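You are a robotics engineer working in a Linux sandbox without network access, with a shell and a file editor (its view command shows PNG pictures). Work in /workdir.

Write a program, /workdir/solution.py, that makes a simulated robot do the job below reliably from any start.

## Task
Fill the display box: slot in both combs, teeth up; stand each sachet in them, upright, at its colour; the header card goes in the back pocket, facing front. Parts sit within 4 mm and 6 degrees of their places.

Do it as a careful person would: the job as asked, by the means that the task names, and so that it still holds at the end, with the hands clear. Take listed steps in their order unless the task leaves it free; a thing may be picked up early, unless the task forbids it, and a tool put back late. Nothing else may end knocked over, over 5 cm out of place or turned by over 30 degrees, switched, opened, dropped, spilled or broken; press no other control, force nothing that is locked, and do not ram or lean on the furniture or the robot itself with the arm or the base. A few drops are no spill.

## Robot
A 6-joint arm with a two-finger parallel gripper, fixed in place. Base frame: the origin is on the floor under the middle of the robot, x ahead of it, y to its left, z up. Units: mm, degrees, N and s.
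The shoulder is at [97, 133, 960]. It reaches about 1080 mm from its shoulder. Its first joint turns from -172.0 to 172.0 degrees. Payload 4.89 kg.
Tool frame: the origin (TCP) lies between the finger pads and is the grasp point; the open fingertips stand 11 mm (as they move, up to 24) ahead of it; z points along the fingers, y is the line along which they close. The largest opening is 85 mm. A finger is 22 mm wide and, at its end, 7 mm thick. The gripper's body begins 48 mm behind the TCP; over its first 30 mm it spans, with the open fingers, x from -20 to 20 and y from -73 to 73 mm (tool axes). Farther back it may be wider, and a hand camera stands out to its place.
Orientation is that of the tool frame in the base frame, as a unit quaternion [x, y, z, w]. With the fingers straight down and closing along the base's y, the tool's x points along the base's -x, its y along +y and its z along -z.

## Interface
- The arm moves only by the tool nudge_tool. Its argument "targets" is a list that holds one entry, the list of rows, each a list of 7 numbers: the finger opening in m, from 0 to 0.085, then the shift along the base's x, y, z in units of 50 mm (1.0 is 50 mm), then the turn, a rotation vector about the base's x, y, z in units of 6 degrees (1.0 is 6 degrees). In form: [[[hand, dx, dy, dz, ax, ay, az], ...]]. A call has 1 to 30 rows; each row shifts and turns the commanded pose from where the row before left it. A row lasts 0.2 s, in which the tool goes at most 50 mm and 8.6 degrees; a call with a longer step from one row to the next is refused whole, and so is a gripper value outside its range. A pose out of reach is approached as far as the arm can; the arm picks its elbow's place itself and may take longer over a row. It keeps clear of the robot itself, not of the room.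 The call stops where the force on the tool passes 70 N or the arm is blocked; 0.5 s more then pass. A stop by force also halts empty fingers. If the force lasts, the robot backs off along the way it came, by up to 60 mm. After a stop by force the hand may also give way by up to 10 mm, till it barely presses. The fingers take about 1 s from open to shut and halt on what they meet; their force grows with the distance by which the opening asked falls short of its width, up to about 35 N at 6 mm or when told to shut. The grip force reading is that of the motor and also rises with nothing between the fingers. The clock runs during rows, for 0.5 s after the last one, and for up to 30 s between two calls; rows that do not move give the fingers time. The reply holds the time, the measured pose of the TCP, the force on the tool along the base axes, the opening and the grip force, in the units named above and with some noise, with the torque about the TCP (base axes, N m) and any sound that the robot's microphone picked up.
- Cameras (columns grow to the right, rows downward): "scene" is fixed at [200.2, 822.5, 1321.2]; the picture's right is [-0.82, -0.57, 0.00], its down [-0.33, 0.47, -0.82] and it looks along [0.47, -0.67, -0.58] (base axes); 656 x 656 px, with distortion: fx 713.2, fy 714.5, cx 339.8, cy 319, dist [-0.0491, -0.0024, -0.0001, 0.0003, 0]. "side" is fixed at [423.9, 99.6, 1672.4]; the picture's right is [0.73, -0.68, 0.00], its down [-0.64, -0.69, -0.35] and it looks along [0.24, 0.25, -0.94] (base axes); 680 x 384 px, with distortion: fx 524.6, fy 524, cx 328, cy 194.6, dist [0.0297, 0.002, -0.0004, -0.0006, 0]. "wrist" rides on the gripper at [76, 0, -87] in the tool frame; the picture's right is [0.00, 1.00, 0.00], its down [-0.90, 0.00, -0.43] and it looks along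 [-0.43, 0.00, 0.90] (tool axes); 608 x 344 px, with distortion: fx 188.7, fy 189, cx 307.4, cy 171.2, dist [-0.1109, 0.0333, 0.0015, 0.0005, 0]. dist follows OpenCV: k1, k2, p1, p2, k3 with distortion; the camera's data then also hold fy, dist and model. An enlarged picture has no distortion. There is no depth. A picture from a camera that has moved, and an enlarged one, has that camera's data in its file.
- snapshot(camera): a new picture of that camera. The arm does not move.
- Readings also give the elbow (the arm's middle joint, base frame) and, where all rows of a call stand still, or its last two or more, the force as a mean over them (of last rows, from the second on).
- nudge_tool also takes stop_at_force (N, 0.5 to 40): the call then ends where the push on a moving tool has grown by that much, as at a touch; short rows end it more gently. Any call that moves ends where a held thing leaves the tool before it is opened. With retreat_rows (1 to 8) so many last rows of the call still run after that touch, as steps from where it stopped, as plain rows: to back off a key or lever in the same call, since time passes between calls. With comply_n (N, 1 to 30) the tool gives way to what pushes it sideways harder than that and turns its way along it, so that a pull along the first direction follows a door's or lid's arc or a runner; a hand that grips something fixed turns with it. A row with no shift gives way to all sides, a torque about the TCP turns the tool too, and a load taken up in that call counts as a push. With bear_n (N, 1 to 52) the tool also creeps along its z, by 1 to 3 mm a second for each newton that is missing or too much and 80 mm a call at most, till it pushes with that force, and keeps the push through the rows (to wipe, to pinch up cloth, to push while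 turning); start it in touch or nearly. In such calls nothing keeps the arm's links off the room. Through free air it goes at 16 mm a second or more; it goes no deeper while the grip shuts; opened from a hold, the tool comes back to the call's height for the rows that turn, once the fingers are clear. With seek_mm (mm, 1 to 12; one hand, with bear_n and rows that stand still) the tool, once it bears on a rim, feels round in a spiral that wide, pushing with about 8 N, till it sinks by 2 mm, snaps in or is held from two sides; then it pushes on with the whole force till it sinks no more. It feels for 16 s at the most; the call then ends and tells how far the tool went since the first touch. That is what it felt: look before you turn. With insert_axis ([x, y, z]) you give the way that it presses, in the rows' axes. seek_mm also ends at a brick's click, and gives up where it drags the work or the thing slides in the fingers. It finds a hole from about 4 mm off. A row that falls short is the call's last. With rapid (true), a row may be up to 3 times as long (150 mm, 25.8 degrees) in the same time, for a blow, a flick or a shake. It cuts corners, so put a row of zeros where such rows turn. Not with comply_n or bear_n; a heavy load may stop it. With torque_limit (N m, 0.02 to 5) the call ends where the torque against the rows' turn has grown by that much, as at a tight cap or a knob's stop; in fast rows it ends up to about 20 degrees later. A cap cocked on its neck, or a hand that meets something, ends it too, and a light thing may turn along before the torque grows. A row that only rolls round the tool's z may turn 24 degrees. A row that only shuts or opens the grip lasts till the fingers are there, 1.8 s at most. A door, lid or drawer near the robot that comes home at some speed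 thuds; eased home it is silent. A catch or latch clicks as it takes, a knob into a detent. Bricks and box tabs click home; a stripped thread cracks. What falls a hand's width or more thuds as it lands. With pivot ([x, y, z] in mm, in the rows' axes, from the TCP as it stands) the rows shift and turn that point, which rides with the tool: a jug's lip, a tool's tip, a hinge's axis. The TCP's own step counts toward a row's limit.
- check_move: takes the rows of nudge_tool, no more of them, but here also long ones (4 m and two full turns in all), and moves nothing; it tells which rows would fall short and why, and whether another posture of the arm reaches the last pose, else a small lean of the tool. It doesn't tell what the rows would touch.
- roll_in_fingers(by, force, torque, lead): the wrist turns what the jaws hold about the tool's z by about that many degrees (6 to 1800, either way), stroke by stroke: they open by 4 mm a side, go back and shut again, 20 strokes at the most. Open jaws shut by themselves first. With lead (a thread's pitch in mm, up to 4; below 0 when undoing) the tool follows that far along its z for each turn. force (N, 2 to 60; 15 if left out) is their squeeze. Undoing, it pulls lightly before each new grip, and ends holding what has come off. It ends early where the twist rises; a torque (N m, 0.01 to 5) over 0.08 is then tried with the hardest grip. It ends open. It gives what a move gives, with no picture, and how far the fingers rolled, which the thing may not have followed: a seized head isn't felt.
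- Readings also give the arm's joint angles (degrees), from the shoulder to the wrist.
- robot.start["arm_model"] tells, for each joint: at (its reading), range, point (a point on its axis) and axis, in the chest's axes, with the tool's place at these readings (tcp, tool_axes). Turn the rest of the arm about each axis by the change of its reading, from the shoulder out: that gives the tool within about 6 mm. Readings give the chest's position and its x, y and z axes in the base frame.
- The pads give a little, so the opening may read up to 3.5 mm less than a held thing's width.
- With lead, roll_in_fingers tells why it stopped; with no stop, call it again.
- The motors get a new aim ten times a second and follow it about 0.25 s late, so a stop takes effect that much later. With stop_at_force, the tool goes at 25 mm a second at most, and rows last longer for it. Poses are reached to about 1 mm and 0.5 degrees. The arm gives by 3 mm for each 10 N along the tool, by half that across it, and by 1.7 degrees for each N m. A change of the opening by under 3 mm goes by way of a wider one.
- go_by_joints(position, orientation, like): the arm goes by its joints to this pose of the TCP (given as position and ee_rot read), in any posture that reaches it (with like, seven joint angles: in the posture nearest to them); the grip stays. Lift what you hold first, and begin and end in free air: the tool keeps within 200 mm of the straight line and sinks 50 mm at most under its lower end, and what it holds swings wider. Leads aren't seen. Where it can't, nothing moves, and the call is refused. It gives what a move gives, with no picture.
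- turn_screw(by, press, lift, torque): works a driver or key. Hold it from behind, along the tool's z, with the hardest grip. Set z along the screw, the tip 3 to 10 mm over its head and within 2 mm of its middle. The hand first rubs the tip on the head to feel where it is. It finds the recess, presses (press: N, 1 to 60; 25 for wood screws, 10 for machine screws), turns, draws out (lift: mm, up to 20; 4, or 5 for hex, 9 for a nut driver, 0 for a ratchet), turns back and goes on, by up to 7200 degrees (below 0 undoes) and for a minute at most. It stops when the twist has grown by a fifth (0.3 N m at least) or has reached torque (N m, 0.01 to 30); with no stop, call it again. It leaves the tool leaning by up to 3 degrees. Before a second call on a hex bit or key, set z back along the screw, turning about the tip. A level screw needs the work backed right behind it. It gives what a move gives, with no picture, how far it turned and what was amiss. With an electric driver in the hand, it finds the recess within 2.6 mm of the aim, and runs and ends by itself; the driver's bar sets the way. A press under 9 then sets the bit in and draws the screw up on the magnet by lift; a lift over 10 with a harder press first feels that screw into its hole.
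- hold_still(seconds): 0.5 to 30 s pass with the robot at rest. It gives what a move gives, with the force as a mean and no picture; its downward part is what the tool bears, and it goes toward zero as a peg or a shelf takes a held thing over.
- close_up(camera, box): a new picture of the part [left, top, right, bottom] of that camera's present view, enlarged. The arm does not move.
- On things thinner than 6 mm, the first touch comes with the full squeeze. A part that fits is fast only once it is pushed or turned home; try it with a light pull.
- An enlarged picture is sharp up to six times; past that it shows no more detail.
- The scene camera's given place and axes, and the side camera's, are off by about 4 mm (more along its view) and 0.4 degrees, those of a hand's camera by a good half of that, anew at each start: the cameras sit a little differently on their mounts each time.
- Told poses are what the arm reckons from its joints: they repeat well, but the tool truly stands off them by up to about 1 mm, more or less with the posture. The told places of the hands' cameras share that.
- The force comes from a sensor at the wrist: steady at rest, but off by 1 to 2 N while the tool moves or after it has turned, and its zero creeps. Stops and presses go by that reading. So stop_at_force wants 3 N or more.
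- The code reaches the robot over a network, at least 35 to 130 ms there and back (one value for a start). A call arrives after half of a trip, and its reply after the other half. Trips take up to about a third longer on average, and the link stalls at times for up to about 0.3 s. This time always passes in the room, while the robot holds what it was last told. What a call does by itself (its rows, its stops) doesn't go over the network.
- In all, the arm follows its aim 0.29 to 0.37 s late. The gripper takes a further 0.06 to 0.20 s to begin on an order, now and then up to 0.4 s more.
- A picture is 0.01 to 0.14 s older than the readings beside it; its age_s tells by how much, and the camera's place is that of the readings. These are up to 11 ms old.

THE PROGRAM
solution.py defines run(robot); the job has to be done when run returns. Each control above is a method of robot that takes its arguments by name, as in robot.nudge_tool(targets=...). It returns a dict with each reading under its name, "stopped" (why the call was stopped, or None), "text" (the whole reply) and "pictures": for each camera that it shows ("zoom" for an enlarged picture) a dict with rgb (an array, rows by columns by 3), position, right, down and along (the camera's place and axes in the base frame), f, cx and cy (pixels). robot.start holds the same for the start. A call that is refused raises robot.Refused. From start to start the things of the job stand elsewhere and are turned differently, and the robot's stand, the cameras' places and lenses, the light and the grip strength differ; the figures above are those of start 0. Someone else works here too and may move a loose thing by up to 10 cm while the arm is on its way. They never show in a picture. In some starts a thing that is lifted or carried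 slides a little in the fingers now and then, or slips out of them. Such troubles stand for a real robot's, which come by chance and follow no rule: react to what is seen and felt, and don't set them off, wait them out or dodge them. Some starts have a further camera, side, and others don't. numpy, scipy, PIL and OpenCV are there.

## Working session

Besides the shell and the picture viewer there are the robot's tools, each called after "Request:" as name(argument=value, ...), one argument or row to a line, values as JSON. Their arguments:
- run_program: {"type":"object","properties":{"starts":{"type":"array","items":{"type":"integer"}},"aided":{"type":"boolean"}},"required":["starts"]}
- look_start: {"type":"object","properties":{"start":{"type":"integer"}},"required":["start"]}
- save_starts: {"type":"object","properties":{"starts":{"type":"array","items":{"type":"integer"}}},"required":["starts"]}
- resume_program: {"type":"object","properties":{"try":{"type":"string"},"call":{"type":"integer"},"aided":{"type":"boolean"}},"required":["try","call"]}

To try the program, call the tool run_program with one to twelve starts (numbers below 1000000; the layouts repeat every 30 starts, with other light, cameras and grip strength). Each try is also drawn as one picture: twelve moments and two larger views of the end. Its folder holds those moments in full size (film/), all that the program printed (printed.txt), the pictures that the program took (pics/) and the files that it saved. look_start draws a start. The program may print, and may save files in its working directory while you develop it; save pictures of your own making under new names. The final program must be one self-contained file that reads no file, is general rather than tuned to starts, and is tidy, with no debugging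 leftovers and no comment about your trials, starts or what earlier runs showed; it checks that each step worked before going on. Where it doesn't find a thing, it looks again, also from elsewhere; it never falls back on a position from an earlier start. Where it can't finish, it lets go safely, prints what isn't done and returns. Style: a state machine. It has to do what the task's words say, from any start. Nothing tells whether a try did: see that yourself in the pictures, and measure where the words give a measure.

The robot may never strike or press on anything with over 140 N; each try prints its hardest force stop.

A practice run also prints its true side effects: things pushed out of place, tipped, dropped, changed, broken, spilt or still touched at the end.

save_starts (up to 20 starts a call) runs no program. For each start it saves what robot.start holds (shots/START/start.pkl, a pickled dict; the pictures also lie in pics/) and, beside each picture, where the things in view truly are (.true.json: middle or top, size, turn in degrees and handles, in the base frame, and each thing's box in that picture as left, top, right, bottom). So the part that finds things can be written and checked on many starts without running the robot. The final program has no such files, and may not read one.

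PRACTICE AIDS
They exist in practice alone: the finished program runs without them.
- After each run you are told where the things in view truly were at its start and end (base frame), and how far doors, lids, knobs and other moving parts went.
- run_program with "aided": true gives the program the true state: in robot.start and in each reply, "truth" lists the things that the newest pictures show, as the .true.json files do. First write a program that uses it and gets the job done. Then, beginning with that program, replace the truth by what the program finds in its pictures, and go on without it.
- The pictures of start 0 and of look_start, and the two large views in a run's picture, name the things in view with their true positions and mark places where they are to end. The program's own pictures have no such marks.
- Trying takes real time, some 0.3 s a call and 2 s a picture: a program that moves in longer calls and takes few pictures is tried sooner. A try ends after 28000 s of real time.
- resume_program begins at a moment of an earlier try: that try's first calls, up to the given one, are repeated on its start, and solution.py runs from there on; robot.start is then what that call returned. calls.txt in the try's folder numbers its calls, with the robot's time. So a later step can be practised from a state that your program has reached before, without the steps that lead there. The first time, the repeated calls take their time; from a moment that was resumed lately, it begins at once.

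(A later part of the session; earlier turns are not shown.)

```bash
cd /workdir/dev; cat p7_job.py
```

```text
# ---------------------------------------------------------------- the job

TABLE_HEIGHTS = np.arange(660.0, 781.0, 20.0)
SURVEY_SPOTS = ((-260, -60), (-140, -210), (140, -210), (260, -90),
                (-380, -170), (-200, 20), (0, -120), (360, -190))
SURVEY_STANCES = ((90, 280), (55, 250), (125, 300))
MAX_ATTEMPTS, MAX_MISHAPS = 6, 30
TOUCH_FORCE, FIRST_LIFT, SAFE_HEIGHT = 4.0, 30.0, 200.0
EMPTY_WIDTH, SEAM_WIDTH, WIDTH_CHANGE = 0.8, 4.3, 0.25
SEAM_SLIDE, MAX_SLIDE, MAX_PIVOT = 20.0, 8.0, 3.0
SEARCH_STEPS = (0, 0, 1, -1, 2, -2)
BOX_YIELD, PARTING_LEAN = 0.7, 2.0
SHIFT_LIMIT, ANGLE_LIMIT = 4.0 + 1.5, 6.0 + 2.0     # what the task allows, and the scatter of a measurement


@dataclass
class Handling:
    """How the part at hand is taken to its place, and how far that has got."""
    grip: np.ndarray                # the tool's planned pose in the part's frame
    turn: float                     # of the part in its place
    origin: np.ndarray = None       # the part's pose in its rack
    grasped: np.ndarray = None      # the part's pose in the tool's frame as the fingers shut
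    width: float = None             # between the fingers then
    lifted: np.ndarray = None       # the tool's pose with the part clear of the rack
    released: np.ndarray = None     # the tool's pose as it let go in the box
    delivered: bool = False
    box_confirmed: bool = False
    retaken: bool = False
    jams: int = 0


class Job:
    """The state machine. Each state is a method that returns the next state."""

    def __init__(self, robot):
        self.robot, self.arm = robot, Arm(robot)
        self.box, self.places = None, []
        self.waiting, self.filled = [], {}      # the parts in the racks, and the part in each place
        self.place = self.part = self.handling = None
        self.attempts, self.mishaps = Counter(), 0
        self.stances = itertools.cycle(SURVEY_STANCES)

    def run(self):
        state = self.find_box
        while state:
            try:
                state = state()
            except (Mishap, self.robot.Refused) as mishap:
                print(f"{state.__name__}: {mishap}")
                self.mishaps += 1
                if self.mishaps < MAX_MISHAPS:
                    state = self.recover
                else:
                    state = self.give_up if self.mishaps < MAX_MISHAPS + 3 else self.report

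    # -- what is known

    @property
    def holding(self):
        return self.part is not None and self.part.holder is self.arm

    @property
    def standing(self):
        return [self.box, *self.filled.values(), *self.waiting] if self.box else []

    @property
    def bodies(self):
        return self.standing + [self.part] * self.holding

    @property
    def kind(self):
        return KINDS[self.part.shape]

    @property
    def target(self):
        return self.box.pose @ self.place.local @ pose(rz=self.handling.turn)

    @property
    def front(self):
        """The box's frame, turned if need be so that y points away from the robot."""
        away = self.box.pose[:2, 1] @ (self.box.pose[:2, 3] - SHOULDER[:2]) > 0
        return self.box.pose @ pose(rz=0 if away else 180)

    def empty_places(self):
        return [place for place in self.places if place not in self.filled]

    def open_places(self):
        """The empty places of the earliest step that can still be worked on."""
        empty = self.empty_places()
        if any(place.shape is COMB for place in empty):
            empty = [place for place in empty if place.shape is not SACHET]
        empty = [place for place in empty if self.attempts[place] < MAX_ATTEMPTS]
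        return [place for place in empty if place.shape is empty[0].shape]

    def missing(self):
        """How many parts of each sort have not been found, the card first: it would pass for a green sachet."""
        wanted = Counter((place.shape, place.colour) for place in reversed(self.empty_places()))
        return wanted - Counter((part.shape, part.colour) for part in self.waiting)

    # -- moving and looking

    def outline(self):
        """Points, in the tool's frame, on the hand and on what it holds."""
        points = [WRIST_SKIN, hand_shape(self.arm.opening).skin(12.0)]
        if self.holding:
            points.append(transform(self.part.local, self.part.shape.skin(8.0)))
        return np.concatenate(points)

    def travel(self, goal):
        self.arm.move(*route(self.arm.aim, goal, self.outline(), self.standing), rest=1)

    def rise(self):
        height = max(0.0, self.box.pose[2, 3] + SAFE_HEIGHT - self.arm.pose[2, 3])
        clear = leaned(shifted(self.arm.pose, height * Z), self.arm.pose[:3, 3] - 80 * Z, 15)
        if clear is not None:
            self.arm.move(clear, step=15)

    def look_from(self, tool, pivot, shown):
        """A picture of the points shown from that pose, leaned to be reached and raised to be clear of things."""
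        for height in np.arange(0, 100, 20):
            goal = leaned(shifted(tool, height * Z), pivot, 45)
            if goal is not None and clearance([goal], self.outline(), self.standing) > 10:
                self.travel(goal)
                return self.arm.look(shown)
        raise Mishap("the camera cannot get to its place")

    def look_down(self, point, yaw, height, shown, pitch=0.0):
        return self.look_from(pose(*point, rz=yaw) @ pose(ry=-pitch) @ pose(30, 0, height) @ DOWN, point, shown)

    def look_around(self, point, yaw, height, span):
        return self.look_down(point, yaw, height, point + grid((-span, span), (-span, span), (0, 100)))

    def look_beside(self, part, tool, side):
        """A picture of a standing part from just over the grasp, a little to one side of its plane."""
        step = side * KINDS[part.shape].side_step * part.pose[:3, 1]
        return self.look_from(shifted(tool, step + 60 * Z), tool[:3, 3] - 60 * Z, part.corners())

    def look_facing(self, part, side):
        """A picture of one face of a standing part, with both its ends."""
        foot = upright(part)
        point = transform(foot, (0, side * 0.5 * part.shape.size[2], 0))
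        return self.look_down(point, heading(foot) - side * 90, part.shape.size[2] + 100, part.corners())

    def look_into_box(self):
        """Two pictures of all that is in the box, which is searched for if it is not where it was."""
        if not self.search_box(self.look_around(self.box.pose[:3, 3], heading(self.front) + 90, 280, 220)):
            self.search_box(self.look_around(self.box.pose[:3, 3], heading(self.front) + 45, 280, 220))
        return [self.look_down(transform(self.front, (x, -30, 0)), heading(self.front) + 90, 240,
                               self.box.corners() + 40 * Z) for x in (-70, 70)]

    def search_box(self, view):
        """Refit the box in a view that shows it whole; search the view if it is not where it was."""
        believed = self.box.pose
        if measure(self.box, [view], self.bodies, 14.0):
            return True
        pattern = pattern_of(self.box) + [(colour, weight / SLOTS, transform(place.local, points))
                                          for place, part in self.filled.items() if place.shape is not COMB
                                          for colour, weight, points in pattern_of(part)]
        for _, matrix in candidates(pattern, [view], believed[:3, 3], 160, heading(believed) + np.arange(-60, 61, 3), 3.0, 4):
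            self.box.pose = matrix
            if measure(self.box, [view], self.bodies, 14.0):
                return True
        self.box.pose = believed
        return False

    def box_is_there(self):
        return measure(self.box, [self.arm.look(self.box.corners())], self.bodies) or self.handling.box_confirmed

    def confirm(self, place, views):
        """Count the place as filled only if its part is seen in it, in the views or else from close by."""
        part = self.filled.setdefault(place, place.occupant(self.box))

        def sits(views):
            part.local = place.local
            if not measure(part, views, self.bodies):
                return False
            shift, angle = misplacement(part, self.box.pose @ place.local)
            return shift < SHIFT_LIMIT and angle < ANGLE_LIMIT

        if views and sits(views):
            return True
        for side in np.array([1, -1]) * near_side(part):
            view = self.look_facing(place.occupant(self.box), side)
            measure(self.box, [view], self.bodies, 8.0)
            if sits([view]):
                return True
        del self.filled[place]
        return False

    # -- the part in the hand

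    def check_grip(self):
        if not EMPTY_WIDTH < self.arm.width < self.kind.width + 2.0:
            raise Mishap(f"the {self.part.name} is not between the fingers")

    def take_hold(self, tool):
        if self.arm.move(tool, step=10, touch=1.5 * TOUCH_FORCE):
            raise Mishap(f"the fingers met something at the {self.part.name}")
        self.arm.set_fingers(0.0)
        self.check_grip()

    def measure_hold(self):
        """Correct the part's pose in the hand, and return how far it has slid down since the grasp.

        A comb is seen. A sachet is felt, for it thins towards its seam. The card shows neither.
        """
        self.check_grip()
        grasped = self.handling.grasped
        if self.part.shape is SACHET and self.arm.width < SEAM_WIDTH:
            self.part.local = grasped @ pose(z=-SEAM_SLIDE)
        if self.part.shape is COMB:
            believed, self.part.local = self.part.local, grasped @ pose(z=-11)
            view = self.arm.look(self.part.corners())
            if fit_edges(self.part, [view], [], [(3, 1.5, 14, 0, 9, 0)], (3, 0.7, 15, 0.1, 4, 0.3)) < 0.45:
                self.part.local = believed
        return -twist(inverse(grasped) @ self.part.local)[2]

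    def hold_is_firm(self):
        """Whether the part still lies in the fingers as it was grasped."""
        steady = abs(self.arm.width - self.handling.width) < WIDTH_CHANGE
        return self.measure_hold() < MAX_SLIDE and steady

    def has_pivoted(self):
        """Whether the part has turned in the fingers, as a long one does when only its end touches."""
        before = self.part.local
        self.measure_hold()
        return abs(twist(inverse(before) @ self.part.local)[4]) > MAX_PIVOT

    def way_in(self):
        tools = placing(self.target, inverse(self.part.local), self.part.shape)
        if tools is None:
            raise Mishap(f"the place of the {self.place.name} is out of reach")
        return tools

    def let_go(self):
        """Open the fingers a little and draw them off the part."""
        self.arm.set_fingers(self.kind.release)
        self.part.attach(None)
        self.arm.move(shifted(self.arm.aim, 50 * self.part.pose[:3, 2]), step=15)

    # -- states

    def find_box(self):
        """Look closely wherever the fixed cameras show stripes, then all round."""
        fixed = [View(picture) for name, picture in self.robot.start["pictures"].items() if name != "wrist"]
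        height = np.median(TABLE_HEIGHTS)
        spots = [box.pose[:3, 3] for box in box_candidates(fixed, SHOULDER + 400 * X, 750, [height], 8.0, 2)[:3]]
        spots += [pose(*SHOULDER[:2], height, rz=turn)[:3] @ (700, 0, 0, 1) for turn in (0, 35, -35, 70, -70)]
        for spot in spots:
            view = self.look_around(spot, bearing(spot), 320, 400)
            for candidate in box_candidates([view], spot, 330, TABLE_HEIGHTS, 4.0)[:2]:
                self.box = face_box(candidate, [view])
                if self.box:
                    return self.calibrate_camera
        return self.report

    def calibrate_camera(self):
        """See the box from several sides to learn how the hand camera really sits."""
        for height in (200, 230):
            views = []
            for turn, pitch in ((180, 0), (120, 35), (60, 35), (0, 0), (90, 0)):
                views.append(self.look_down(self.box.pose[:3, 3], heading(self.front) + turn, height + pitch / 2,
                                            self.box.corners(), pitch))
                if not pitch:
                    self.search_box(views[-1])
            box = face_box(self.box, views[-2:])
            if box and calibrate(box, views, least=3) and calibrate(box, views, least=4):
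                self.box, self.places = box, places_in(box)
                return self.survey
        raise Mishap("the pictures of the box do not agree")

    def survey(self):
        """Look round the box from ever more spots until every part is found; each time from another stance."""
        turn, height = next(self.stances)
        self.arm.opening, self.waiting, views = 85.0, [], []
        for spot in SURVEY_SPOTS:
            views.append(self.look_around(transform(self.front, (*spot, 0)), heading(self.front) + turn, height, 330))
            if len(views) >= 4 and len(views) % 2 == 0:
                centre = transform(self.front, (0, -60, RACK_FLOOR))
                for (shape, colour), wanted in self.missing().items():
                    self.waiting += find_standing(shape, colour, wanted, views, centre, 480, self.bodies)
                if not self.missing():
                    break
        return self.choose

    def choose(self):
        """Take up the first empty place for which there is a part; after a failure, with another part."""
        places, self.handling = self.open_places(), None
        for place in places:
            suited = [part for part in self.waiting if place.suits(part)]
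            if suited:
                self.place, self.part = place, suited[self.attempts[place] % len(suited)]
                self.attempts[place] += 1
                return self.approach
        self.attempts.update(places)
        return self.survey if places else self.inspect

    def approach(self):
        """Plan the grip, and measure the part from close by."""
        plan = choose_grip(self.part, self.box.pose @ self.place.local, self.bodies)
        if plan is None:
            raise Mishap(f"no grip on the {self.part.name} reaches its place")
        self.handling, self.arm.opening = Handling(*plan), self.kind.opening
        grasp = upright(self.part) @ self.handling.grip
        nearer = near_side(self.part)
        views = [self.look_facing(self.part, nearer)] if self.part.shape is CARD else []
        for side, enough in ((nearer, SURE_FIT), (-nearer, 0.0)):
            views.append(self.look_beside(self.part, grasp, side))
            if locate(self.part, views, self.bodies) > enough:
                return self.grasp
        raise Mishap(f"the {self.part.name} is not where it was")

    def grasp(self):
        foot, grip = upright(self.part), self.handling.grip
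        tools = picking(foot, grip, self.kind)
        if tools is None:
            return self.choose
        over, grasp, self.handling.lifted = tools
        self.travel(over)
        self.take_hold(grasp)
        in_plane = twist(grip @ inverse(self.arm.pose) @ foot) * (1, 0, 1, 0, 1, 0)
        self.part.holder, self.part.local = self.arm, inverse(grip) @ pose(*in_plane)
        self.handling.grasped, self.handling.origin, self.handling.width = self.part.local, self.part.pose, self.arm.width
        self.waiting.remove(self.part)
        return self.lift

    def lift(self):
        """Draw the part out of its slot; stand it back and take it anew if it does not stay firm in the fingers."""
        for tool, step in ((shifted(self.arm.aim, FIRST_LIFT * Z), 10), (self.handling.lifted, 25)):
            self.arm.move(tool, step=step)
            if not self.hold_is_firm():
                print(f"the {self.part.name} slid in the fingers")
                return self.put_back
        return self.carry

    def carry(self):
        """Bring the part high over its place, and see that the box is still there."""
        self.check_grip()
        self.travel(self.way_in()[0])
        self.handling.delivered = True
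        self.measure_hold()
        return self.insert if self.box_is_there() else self.follow_box

    def follow_box(self):
        """Look for the box from higher up, the part still in the hand."""
        believed = self.box.pose
        for turn in (90, 45):
            if self.search_box(self.look_around(believed[:3, 3], heading(self.front) + turn, 280, 220)):
                self.handling.box_confirmed = norm(twist(inverse(believed) @ self.box.pose)) < 2.0
                return self.go_on
        raise Mishap("the box is not to be seen")

    def go_on(self):
        """After a hitch, bring the part to its place once more if that is still worth trying."""
        self.attempts[self.place] += 1
        return self.carry if self.attempts[self.place] <= MAX_ATTEMPTS else self.put_back

    def insert(self):
        """Line the part up over its slot, feel it through the mouth and lower it until it touches."""
        if self.arm.move(self.way_in()[1], step=10, touch=TOUCH_FORCE, rest=1):
            raise Mishap(f"the {self.part.name} met something over the box")
        if not self.box_is_there():
            return self.follow_box
        if self.handling.jams:
            self.measure_hold()
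        aside = SEARCH_STEPS[self.handling.jams] * self.target[:3, :2] @ self.kind.search
        hover, *entry, through, deep = (shifted(tool, aside) for tool in self.way_in()[1:])
        self.arm.move(hover)
        if entry:
            touched = self.arm.move(entry[0], step=1.2, touch=TOUCH_FORCE)
            over = (self.arm.pose[2, 3] - entry[0][2, 3] + 3.0) * Z * touched
            self.arm.move(*(shifted(tool, over) for tool in entry), step=2, touch=2 * TOUCH_FORCE)
        if not (self.arm.move(through, step=1.2, touch=TOUCH_FORCE) or self.has_pivoted()):
            self.arm.move(shifted(deep, -3 * Z), step=3, touch=TOUCH_FORCE)
            self.check_grip()
            return self.release
        print(f"the {self.part.name} caught on the way in")
        self.handling.jams, self.handling.box_confirmed = self.handling.jams + 1, False
        self.arm.move(hover, step=10)
        return self.insert if self.handling.jams < len(SEARCH_STEPS) else self.put_back

    def release(self):
        """Let go. A sachet leans away from the one before it meanwhile, or the finger would tip that over."""
        if self.part.shape is SACHET:
            self.arm.move(turned(self.arm.aim, self.target[:3, 3], PARTING_LEAN * self.box.pose[:3, 1]))
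        self.handling.released = self.arm.aim
        self.box.pose = shifted(self.box.pose, BOX_YIELD * self.kind.sway * near_end(self.target) * self.target[:3, 0])
        self.let_go()
        self.filled[self.place] = self.place.occupant(self.box)
        return self.check

    def check(self):
        """See that the part sits in its place."""
        views = []
        if self.part.shape is not CARD:
            free_side = np.sign(self.part.pose[:3, 1] @ self.box.pose[:3, :3] @ (1, -1, 0))
            views.append(self.look_beside(self.part, self.target @ self.handling.grip, free_side))
            measure(self.box, views, self.bodies)
        if self.confirm(self.place, views):
            return self.choose
        if self.handling.retaken:
            raise Mishap(f"the {self.place.name} still does not sit right")
        print(f"the {self.place.name} does not sit right")
        return self.retake

    def retake(self):
        """Take hold of the part where it was let go, and draw it out of the box for another try."""
        self.handling.retaken, self.arm.opening = True, 2 * self.kind.release
        self.travel(shifted(self.handling.released, 50 * self.part.pose[:3, 2]))
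        self.take_hold(self.handling.released)
        self.part.attach(self.arm)
        self.arm.move(*reversed(self.way_in()[1:-1]), step=5)
        return self.carry

    def put_back(self):
        """Stand the part in the slot that it came from."""
        self.check_grip()
        origin = self.handling.origin
        seat = origin @ inverse(self.part.local)
        over = shifted(seat, FIRST_LIFT * Z)
        if norm(self.arm.aim[:2, 3] - seat[:2, 3]) > 4:
            self.travel(self.handling.lifted)
            self.arm.move(over, step=10, touch=TOUCH_FORCE)
        for step in (0, 1, -1, 0.3):
            aside = step * origin[:3, 1]
            if step:
                self.arm.move(over, shifted(over, aside), step=10)
            self.arm.move(shifted(seat, aside - 6 * Z), step=2, touch=TOUCH_FORCE)
            if self.arm.pose[2, 3] < seat[2, 3] + 8:
                break
        self.let_go()
        self.part.pose = origin
        self.waiting.append(self.part)
        return self.choose

    def recover(self):
        """Get clear; then go on with the part in the hand, or look afresh."""
        if not self.places:
            self.box = None
            return self.find_box
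        if self.arm.width <= EMPTY_WIDTH:
            self.part = None
        if not self.holding and self.arm.opening == 0:
            self.arm.set_fingers(self.arm.width + 6.0)
        self.rise()
        if self.holding:
            return self.go_on
        views = self.look_into_box()
        if self.handling and self.handling.delivered:
            self.confirm(self.place, views)
        return self.survey

    def inspect(self):
        """Look the whole box over once more; go back to any place that turns out empty."""
        self.arm.opening = 85.0
        views = self.look_into_box()
        for place in list(self.filled):
            self.confirm(place, views)
        return self.survey if self.open_places() else self.report

    def give_up(self):
        """Set down what is in the hand, and get clear."""
        if self.holding:
            self.arm.move(shifted(self.arm.aim, (self.box.pose[2, 3] - self.part.pose[2, 3]) * Z), step=3, touch=TOUCH_FORCE)
            self.let_go()
        if self.box:
            self.rise()
        return self.report

    def report(self):
        if not self.places:
            print("Not done: the box was not found.")
        elif self.empty_places():
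            print("Not done:", ", ".join(place.name for place in self.empty_places()))
        else:
            print("The display box is filled.")


def run(robot):
    Job(robot).run()
```

```bash
cd /workdir/dev; cat build.py; python3 build.py final; wc -l ../solution.py; python3 -c "import ast;ast.parse(open('/workdir/solution.py').read())"; cat monitor.py; cat devlib.py; cat finals.py; ls /workdir /workdir/dev
```

```text
import glob,sys,re,os
os.chdir(os.path.dirname(os.path.abspath(__file__)))
src=''.join(open(f).read().rstrip('\n')+'\n\n\n' for f in sorted(glob.glob('p[0-9]_*.py'))).rstrip('\n')+'\n'
if 'final' not in sys.argv:
    states=re.findall(r'    def (\w+)\(self\):',src[src.index('    # -- states'):])
    states=[s for s in states if re.search(r'self\.%s\b(?!\()'%s,src)]
    src+=open('monitor.py').read().replace('STATES',' '.join(states))
    for extra in sys.argv[1:]: src+=open(extra).read()
open('../solution.py','w').write(src); compile(src,'solution.py','exec'); print(len(src.split('\n')),'lines')
1447 lines
1446 ../solution.py


# ================================================================ development monitor
import pickle as _pk, time as _time, traceback as _tb
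_LOG = open("log.txt", "w"); _SHOTS = []; _TRUTH = [None]; _STATE = ["start"]
np.set_printoptions(precision=1, suppress=True, linewidth=200)
def _log(*a): print(*a, file=_LOG, flush=True)
_print = print
def print(*a, **k):
    if "file" in k: _print(*a, **k)
    else: _log("PRINT", *a)
_NAMES = {"comb": "card comb", "green sachet": "mint sachet", "yellow sachet": "chamomile sachet", "red sachet": "hibiscus sachet"}
def _true(body):
    c = transform(body.pose, body.shape.size * (0, 0, .5))
    T = [t for t in (_TRUTH[0] or []) if t["name"] == _NAMES.get(body.name.split(" in ")[0].replace("back ", "").replace("front ", ""), body.name) and "yaw" in t]
    if not T: return ""
    t = min(T, key=lambda t: norm(t["centre"] - c))
    return "err %s yaw %.1f tilt %s/%.1f" % ((c - t["centre"]) @ pose(rz=heading(body.pose))[:3, :3], wrapped(heading(body.pose) - t["yaw"], 180 if body.shape in (COMB, SACHET) else 360), t["tilt"], lean_of(body.pose))
class _Robot:
    def __init__(s, r): s.r = r; s.start = r.start; s.Refused = r.Refused; s.n = 0; s.last = r.start; _TRUTH[0] = r.start.get("truth"); s.seen = {}
    def __getattr__(s, name):
        def call(**k):
            out = getattr(s.r, name)(**k); s.n += 1
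            if out.get("truth"): _TRUTH[0] = out["truth"]
            if name == "nudge_tool":
                s.last = out; rows = np.array(k["targets"][0])
                extra = [l for l in out["text"].split("\n") if l.split(":")[0] not in ("time_s", "position", "ee_rot", "contact_force", "torque", "gripper_width", "finger_force", "joint angles", "elbow", "chest position", "chest axes", "joints allow a turn about the tool's z of", "mean force")]
                _log("    #%d t%.0f n%d d%s -> %s F%s T%s w%.1f q7 %.0f %s" % (s.n, out["time_s"], len(rows), rows[:, 1:4].sum(0) * 50, out["position"], out["contact_force"], out["torque"], out["gripper_width"], out["joint angles"][-1], " | ".join(e[:110] for e in extra)))
            if out.get("pictures"):
                for cam, pic in out["pictures"].items():
                    pic = dict(pic); pic["jpg"] = cv2.imencode(".jpg", pic.pop("rgb"), [cv2.IMWRITE_JPEG_QUALITY, 96, cv2.IMWRITE_JPEG_SAMPLING_FACTOR, cv2.IMWRITE_JPEG_SAMPLING_FACTOR_444])[1]
                    _SHOTS.append(dict(tag=_STATE[0], cam=k.get("camera"), pic=pic, p=s.last["position"], q=s.last["ee_rot"], w=s.last["gripper_width"], t=s.last["time_s"], truth=out.get("truth"), call=s.n, mount=_JOB[0].arm.mount.copy(),
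                                       bodies=[(b.name.split(" in ")[0].replace("back ", "").replace("front ", ""), b.colour, b.pose.copy(), "arm" if b.holder is _JOB[0].arm else "box" if b.holder else None) for b in _JOB[0].bodies]))
                    _log("    #%d shot %d f %.0f" % (s.n, len(_SHOTS) - 1, pic["f"]))
            return out
        return call
_JOB = [None]
_fit = fit_edges
def fit_edges(body, views, others, searches, spread):
    p0 = body.pose.copy(); a = _fit(body, views, others, searches, spread)
    _log("  fit %s v%d agree %.2f colour %.2f moved %s %s" % (body.name.split(" in ")[0].replace("back ", "").replace("front ", ""), len(views), a, colour_match(body, views, others), twist(inverse(p0) @ body.pose), _true(body)))
    return a
_choose = choose_grip
def choose_grip(*a):
    r = _choose(*a); _log("  grip", r and (r[0][:3, 3], Rotation.from_matrix((r[0] @ DOWN)[:3, :3]).as_euler("ZYX", degrees=True), r[1])); return r
def _wrap(name):
    f = getattr(Job, name)
    def g(self):
        _STATE[0] = name + (" " + self.part.name if self.part else "")
        _log("STATE", _STATE[0], "|", self.place and self.place.name, "cpu %.0f" % _time.process_time())
        r = f(self)
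        if name == "calibrate_camera": _log("  mount", np.round(self.arm.mount, 2).tolist())
        return r
    g.__name__ = name; setattr(Job, name, g)
for _n in "STATES".split(): _wrap(_n)
_move = Arm.move
def _mv(self, *targets, **k):
    r = _move(self, *targets, **k)
    if targets and not r: _log("      miss", twist(inverse(targets[-1]) @ self.pose)[:3], np.round(twist(inverse(targets[-1]) @ self.pose)[3:], 2).tolist())
    return r
Arm.move = _mv
def _judge(job):
    if not _TRUTH[0] or not job.box: return
    T = {}
    for cam in ("scene", "wrist"):
        for t in job.robot.snapshot(camera=cam)["truth"]: T[t["name"], tuple(np.round(t["centre"]))] = t
    b = [t for t in T.values() if t["name"] == "display box"][0]
    B = pose(*b["centre"][:2], 720, rz=b["yaw"]); worst = [0, 0]; bad = []
    for p in job.places:
        name = _NAMES.get(p.name.split(" in ")[0].replace("back ", "").replace("front ", ""), p.name)
        c = transform(B @ p.local, p.shape.size * (0, 0, .5)); ts = [t for t in T.values() if t["name"] == name]
        if not ts: bad.append(p.name + " unseen"); continue
        t = min(ts, key=lambda t: norm(t["centre"] - c)); e = (t["centre"] - c) @ (B @ p.local)[:3, :3]
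        yaw = wrapped(t.get("yaw", 0) - heading(B @ p.local), 360 if p.shape is CARD else 180)
        _log("  final", p.name, e, "tilt", t["tilt"], "yaw %.1f" % yaw)
        worst = np.maximum(worst, [norm(e), np.hypot(t["tilt"], yaw)])
        if norm(e) > 4 or np.hypot(t["tilt"], yaw) > 6: bad.append("%s %s %s/%.0f" % (p.name, e, t["tilt"], yaw))
    _log("TRUE", "BAD" if bad else "ok", worst, bad)
def run(robot):
    _JOB[0] = Job(_Robot(robot))
    try: _JOB[0].run(); _judge(_JOB[0])
    except Exception: _log(_tb.format_exc()); _print(_tb.format_exc()[-600:])
    finally: _pk.dump(dict(shots=_SHOTS), open("shots.pkl", "wb"))
import pickle, glob, sys, time, os
D=os.path.dirname(os.path.abspath(__file__))
for f in sorted(glob.glob(D+'/p[0-9]_*.py')): exec(compile(open(f).read(), f, 'exec'))
np.set_printoptions(precision=2, suppress=True, linewidth=170)
def tile(ims, n):
    h=max(i.shape[0] for i in ims)+4; w=max(i.shape[1] for i in ims)+4
    o=np.zeros(((len(ims)+n-1)//n*h,n*w,3),np.uint8)
    for k,i in enumerate(ims): o[k//n*h:k//n*h+i.shape[0],k%n*w:k%n*w+i.shape[1]]=i
    return o
def save(ims, n, name='a'): cv2.imwrite('/workdir/pics/%s.jpg'%name, tile(ims,n), [cv2.IMWRITE_JPEG_QUALITY,90])
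def tool_of(s):
    T=pose(*s['p']); T[:3,:3]=Rotation.from_quat(s['q']).as_matrix(); return T
def view_of(s, mount):
    if s.get('cam','wrist')!='wrist': return View(s['pic'])
    return View(s['pic'], mount, Body('hand', hand_shape(s.get('w',85)), tool_of(s)))
def draw(view, bodies, others=(), sc=1.5, text='', gamma=0.7):
    im=(255*(view.rgb[...,::-1]/255)**gamma).astype(np.uint8); im=cv2.resize(im,None,fx=sc,fy=sc,interpolation=cv2.INTER_CUBIC)
    for t in [t for b in bodies for t in traces_of(b,[view],[*bodies,*others])]:
        o,s=t.nearest_edges(1.5)
        for p,oo,ss in zip(t.pixels,o,s):
            cv2.circle(im,tuple(np.round(((p+0.5)*sc-0.5)*8).astype(int)),8,(255,255,0) if abs(oo)<1 and ss>0.35 else (255,0,255),-1,cv2.LINE_AA,3)
    cv2.putText(im,text,(5,18),0,0.55,(0,255,255),1,cv2.LINE_AA)
    return im
def bodies_of(truth):
    out=[]
    for t in truth:
        n=t['name']
        if 'yaw' not in t: continue
        sh={'display box':BOX,'card comb':COMB,'header card':CARD}.get(n); yaw=t['yaw']; col=None
        if n.endswith(' sachet'): sh=SACHET; col={'mint':'green','chamomile':'yellow','hibiscus':'red'}[n.split()[0]]
        if sh is None: continue
        z=720 if n.endswith(('rack','box')) else t['centre'][2]-sh.size[2]/2
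        out.append(Body(n,sh,pose(*t['centre'][:2],z,0,0,yaw),col))
    return out
def load(run):
    S=pickle.load(open('/workdir/runs/%s/shots.pkl'%run,'rb'))['shots']
    for s in S:
        if 'jpg' in s['pic']: s['pic']['rgb']=cv2.imdecode(s['pic']['jpg'],1)
    return S
def believed(s):
    out=[]
    for n,c,p,h in s['bodies']:
        sh={'display box':BOX,'comb':COMB,'header card':CARD}.get(n,SACHET); b=Body(n,sh,p.copy(),c); b.h=h; out.append(b)
    return out
NAMES={"comb": "card comb", "green sachet": "mint sachet", "yellow sachet": "chamomile sachet", "red sachet": "hibiscus sachet"}
def true_of(b,truth):
    c=transform(b.pose,b.shape.size*(0,0,.5)); T=[t for t in truth if t['name']==NAMES.get(b.name,b.name) and 'yaw' in t]
    if not T: return np.full(3,np.nan),np.nan,np.nan
    t=min(T,key=lambda t:norm(t['centre']-c))
    return (c-t['centre'])@pose(rz=heading(b.pose))[:3,:3], wrapped(heading(b.pose)-t['yaw'],180), t['tilt']
LAST=[0]; _fe=fit_edges
def fit_edges(*a): LAST[0]=_fe(*a); return LAST[0]
def runs(n): return sorted((r[14:] for r in glob.glob('/workdir/runs/%s_start*'%n)),key=lambda r:int(r.split('start')[1]))
import re,glob,sys,numpy as np
rows=[]
for a in sys.argv[1:]:
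  for f in glob.glob('/workdir/runs/%s_*/log.txt'%a):
    for l in open(f):
        m=re.match(r'  final (.*) \[(.*)\] tilt (\S+) yaw (\S+)',l)
        if m: rows.append((f[14:-8],m.group(1),np.array(m.group(2).split(),float),float(m.group(3)),float(m.group(4))))
for kind in ('comb','sachet','card'):
    R=[r for r in rows if kind in r[1] and np.linalg.norm(r[2])<12]
    E=np.array([r[2] for r in R]); T=np.array([r[3] for r in R])
    print(kind,len(R),'mean',E.mean(0).round(2),'sd',E.std(0).round(2),'max',np.abs(E).max(0),'tilt hist',np.bincount(T.astype(int)))
    for r in sorted(R,key=lambda r:-np.linalg.norm(r[2]))[:(8 if kind=='sachet' else 3)]: print('    ',r[0],r[1],r[2],round(np.linalg.norm(r[2]),1),r[3],r[4])
/workdir:
dev
dev_v1
dev_v2
dev_v3
dev_v4
ls_truth.py
montage.py
pics
runs
shots
solution.py
start0

/workdir/dev:
aided1.py
base.py
build.py
bundle.py
cal0.pkl
devlib.py
explore2.py
explore3.py
finals.py
fits.py
geo.py
m1.py
m2.py
monitor.py
p1_geometry.py
p2_shapes.py
p3_fit.py
p4_find.py
p5_arm.py
p6_plan.py
p7_job.py
reach.py
reach2.py
rep.py
show.py
slides.py
sub.py
t1.py
t10.py
t11.py
t12.py
t13.py
t14.py
t15.py
t16.py
t17.py
t18.py
t19.py
t2.py
t20.py
t21.py
t22.py
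t23.py
t24.py
t25.py
t26.py
t27.py
t28.py
t29.py
t3.py
t4.py
t5.py
t6.py
t7.py
t8.py
t9.py
tile.py
x_lean.py
```

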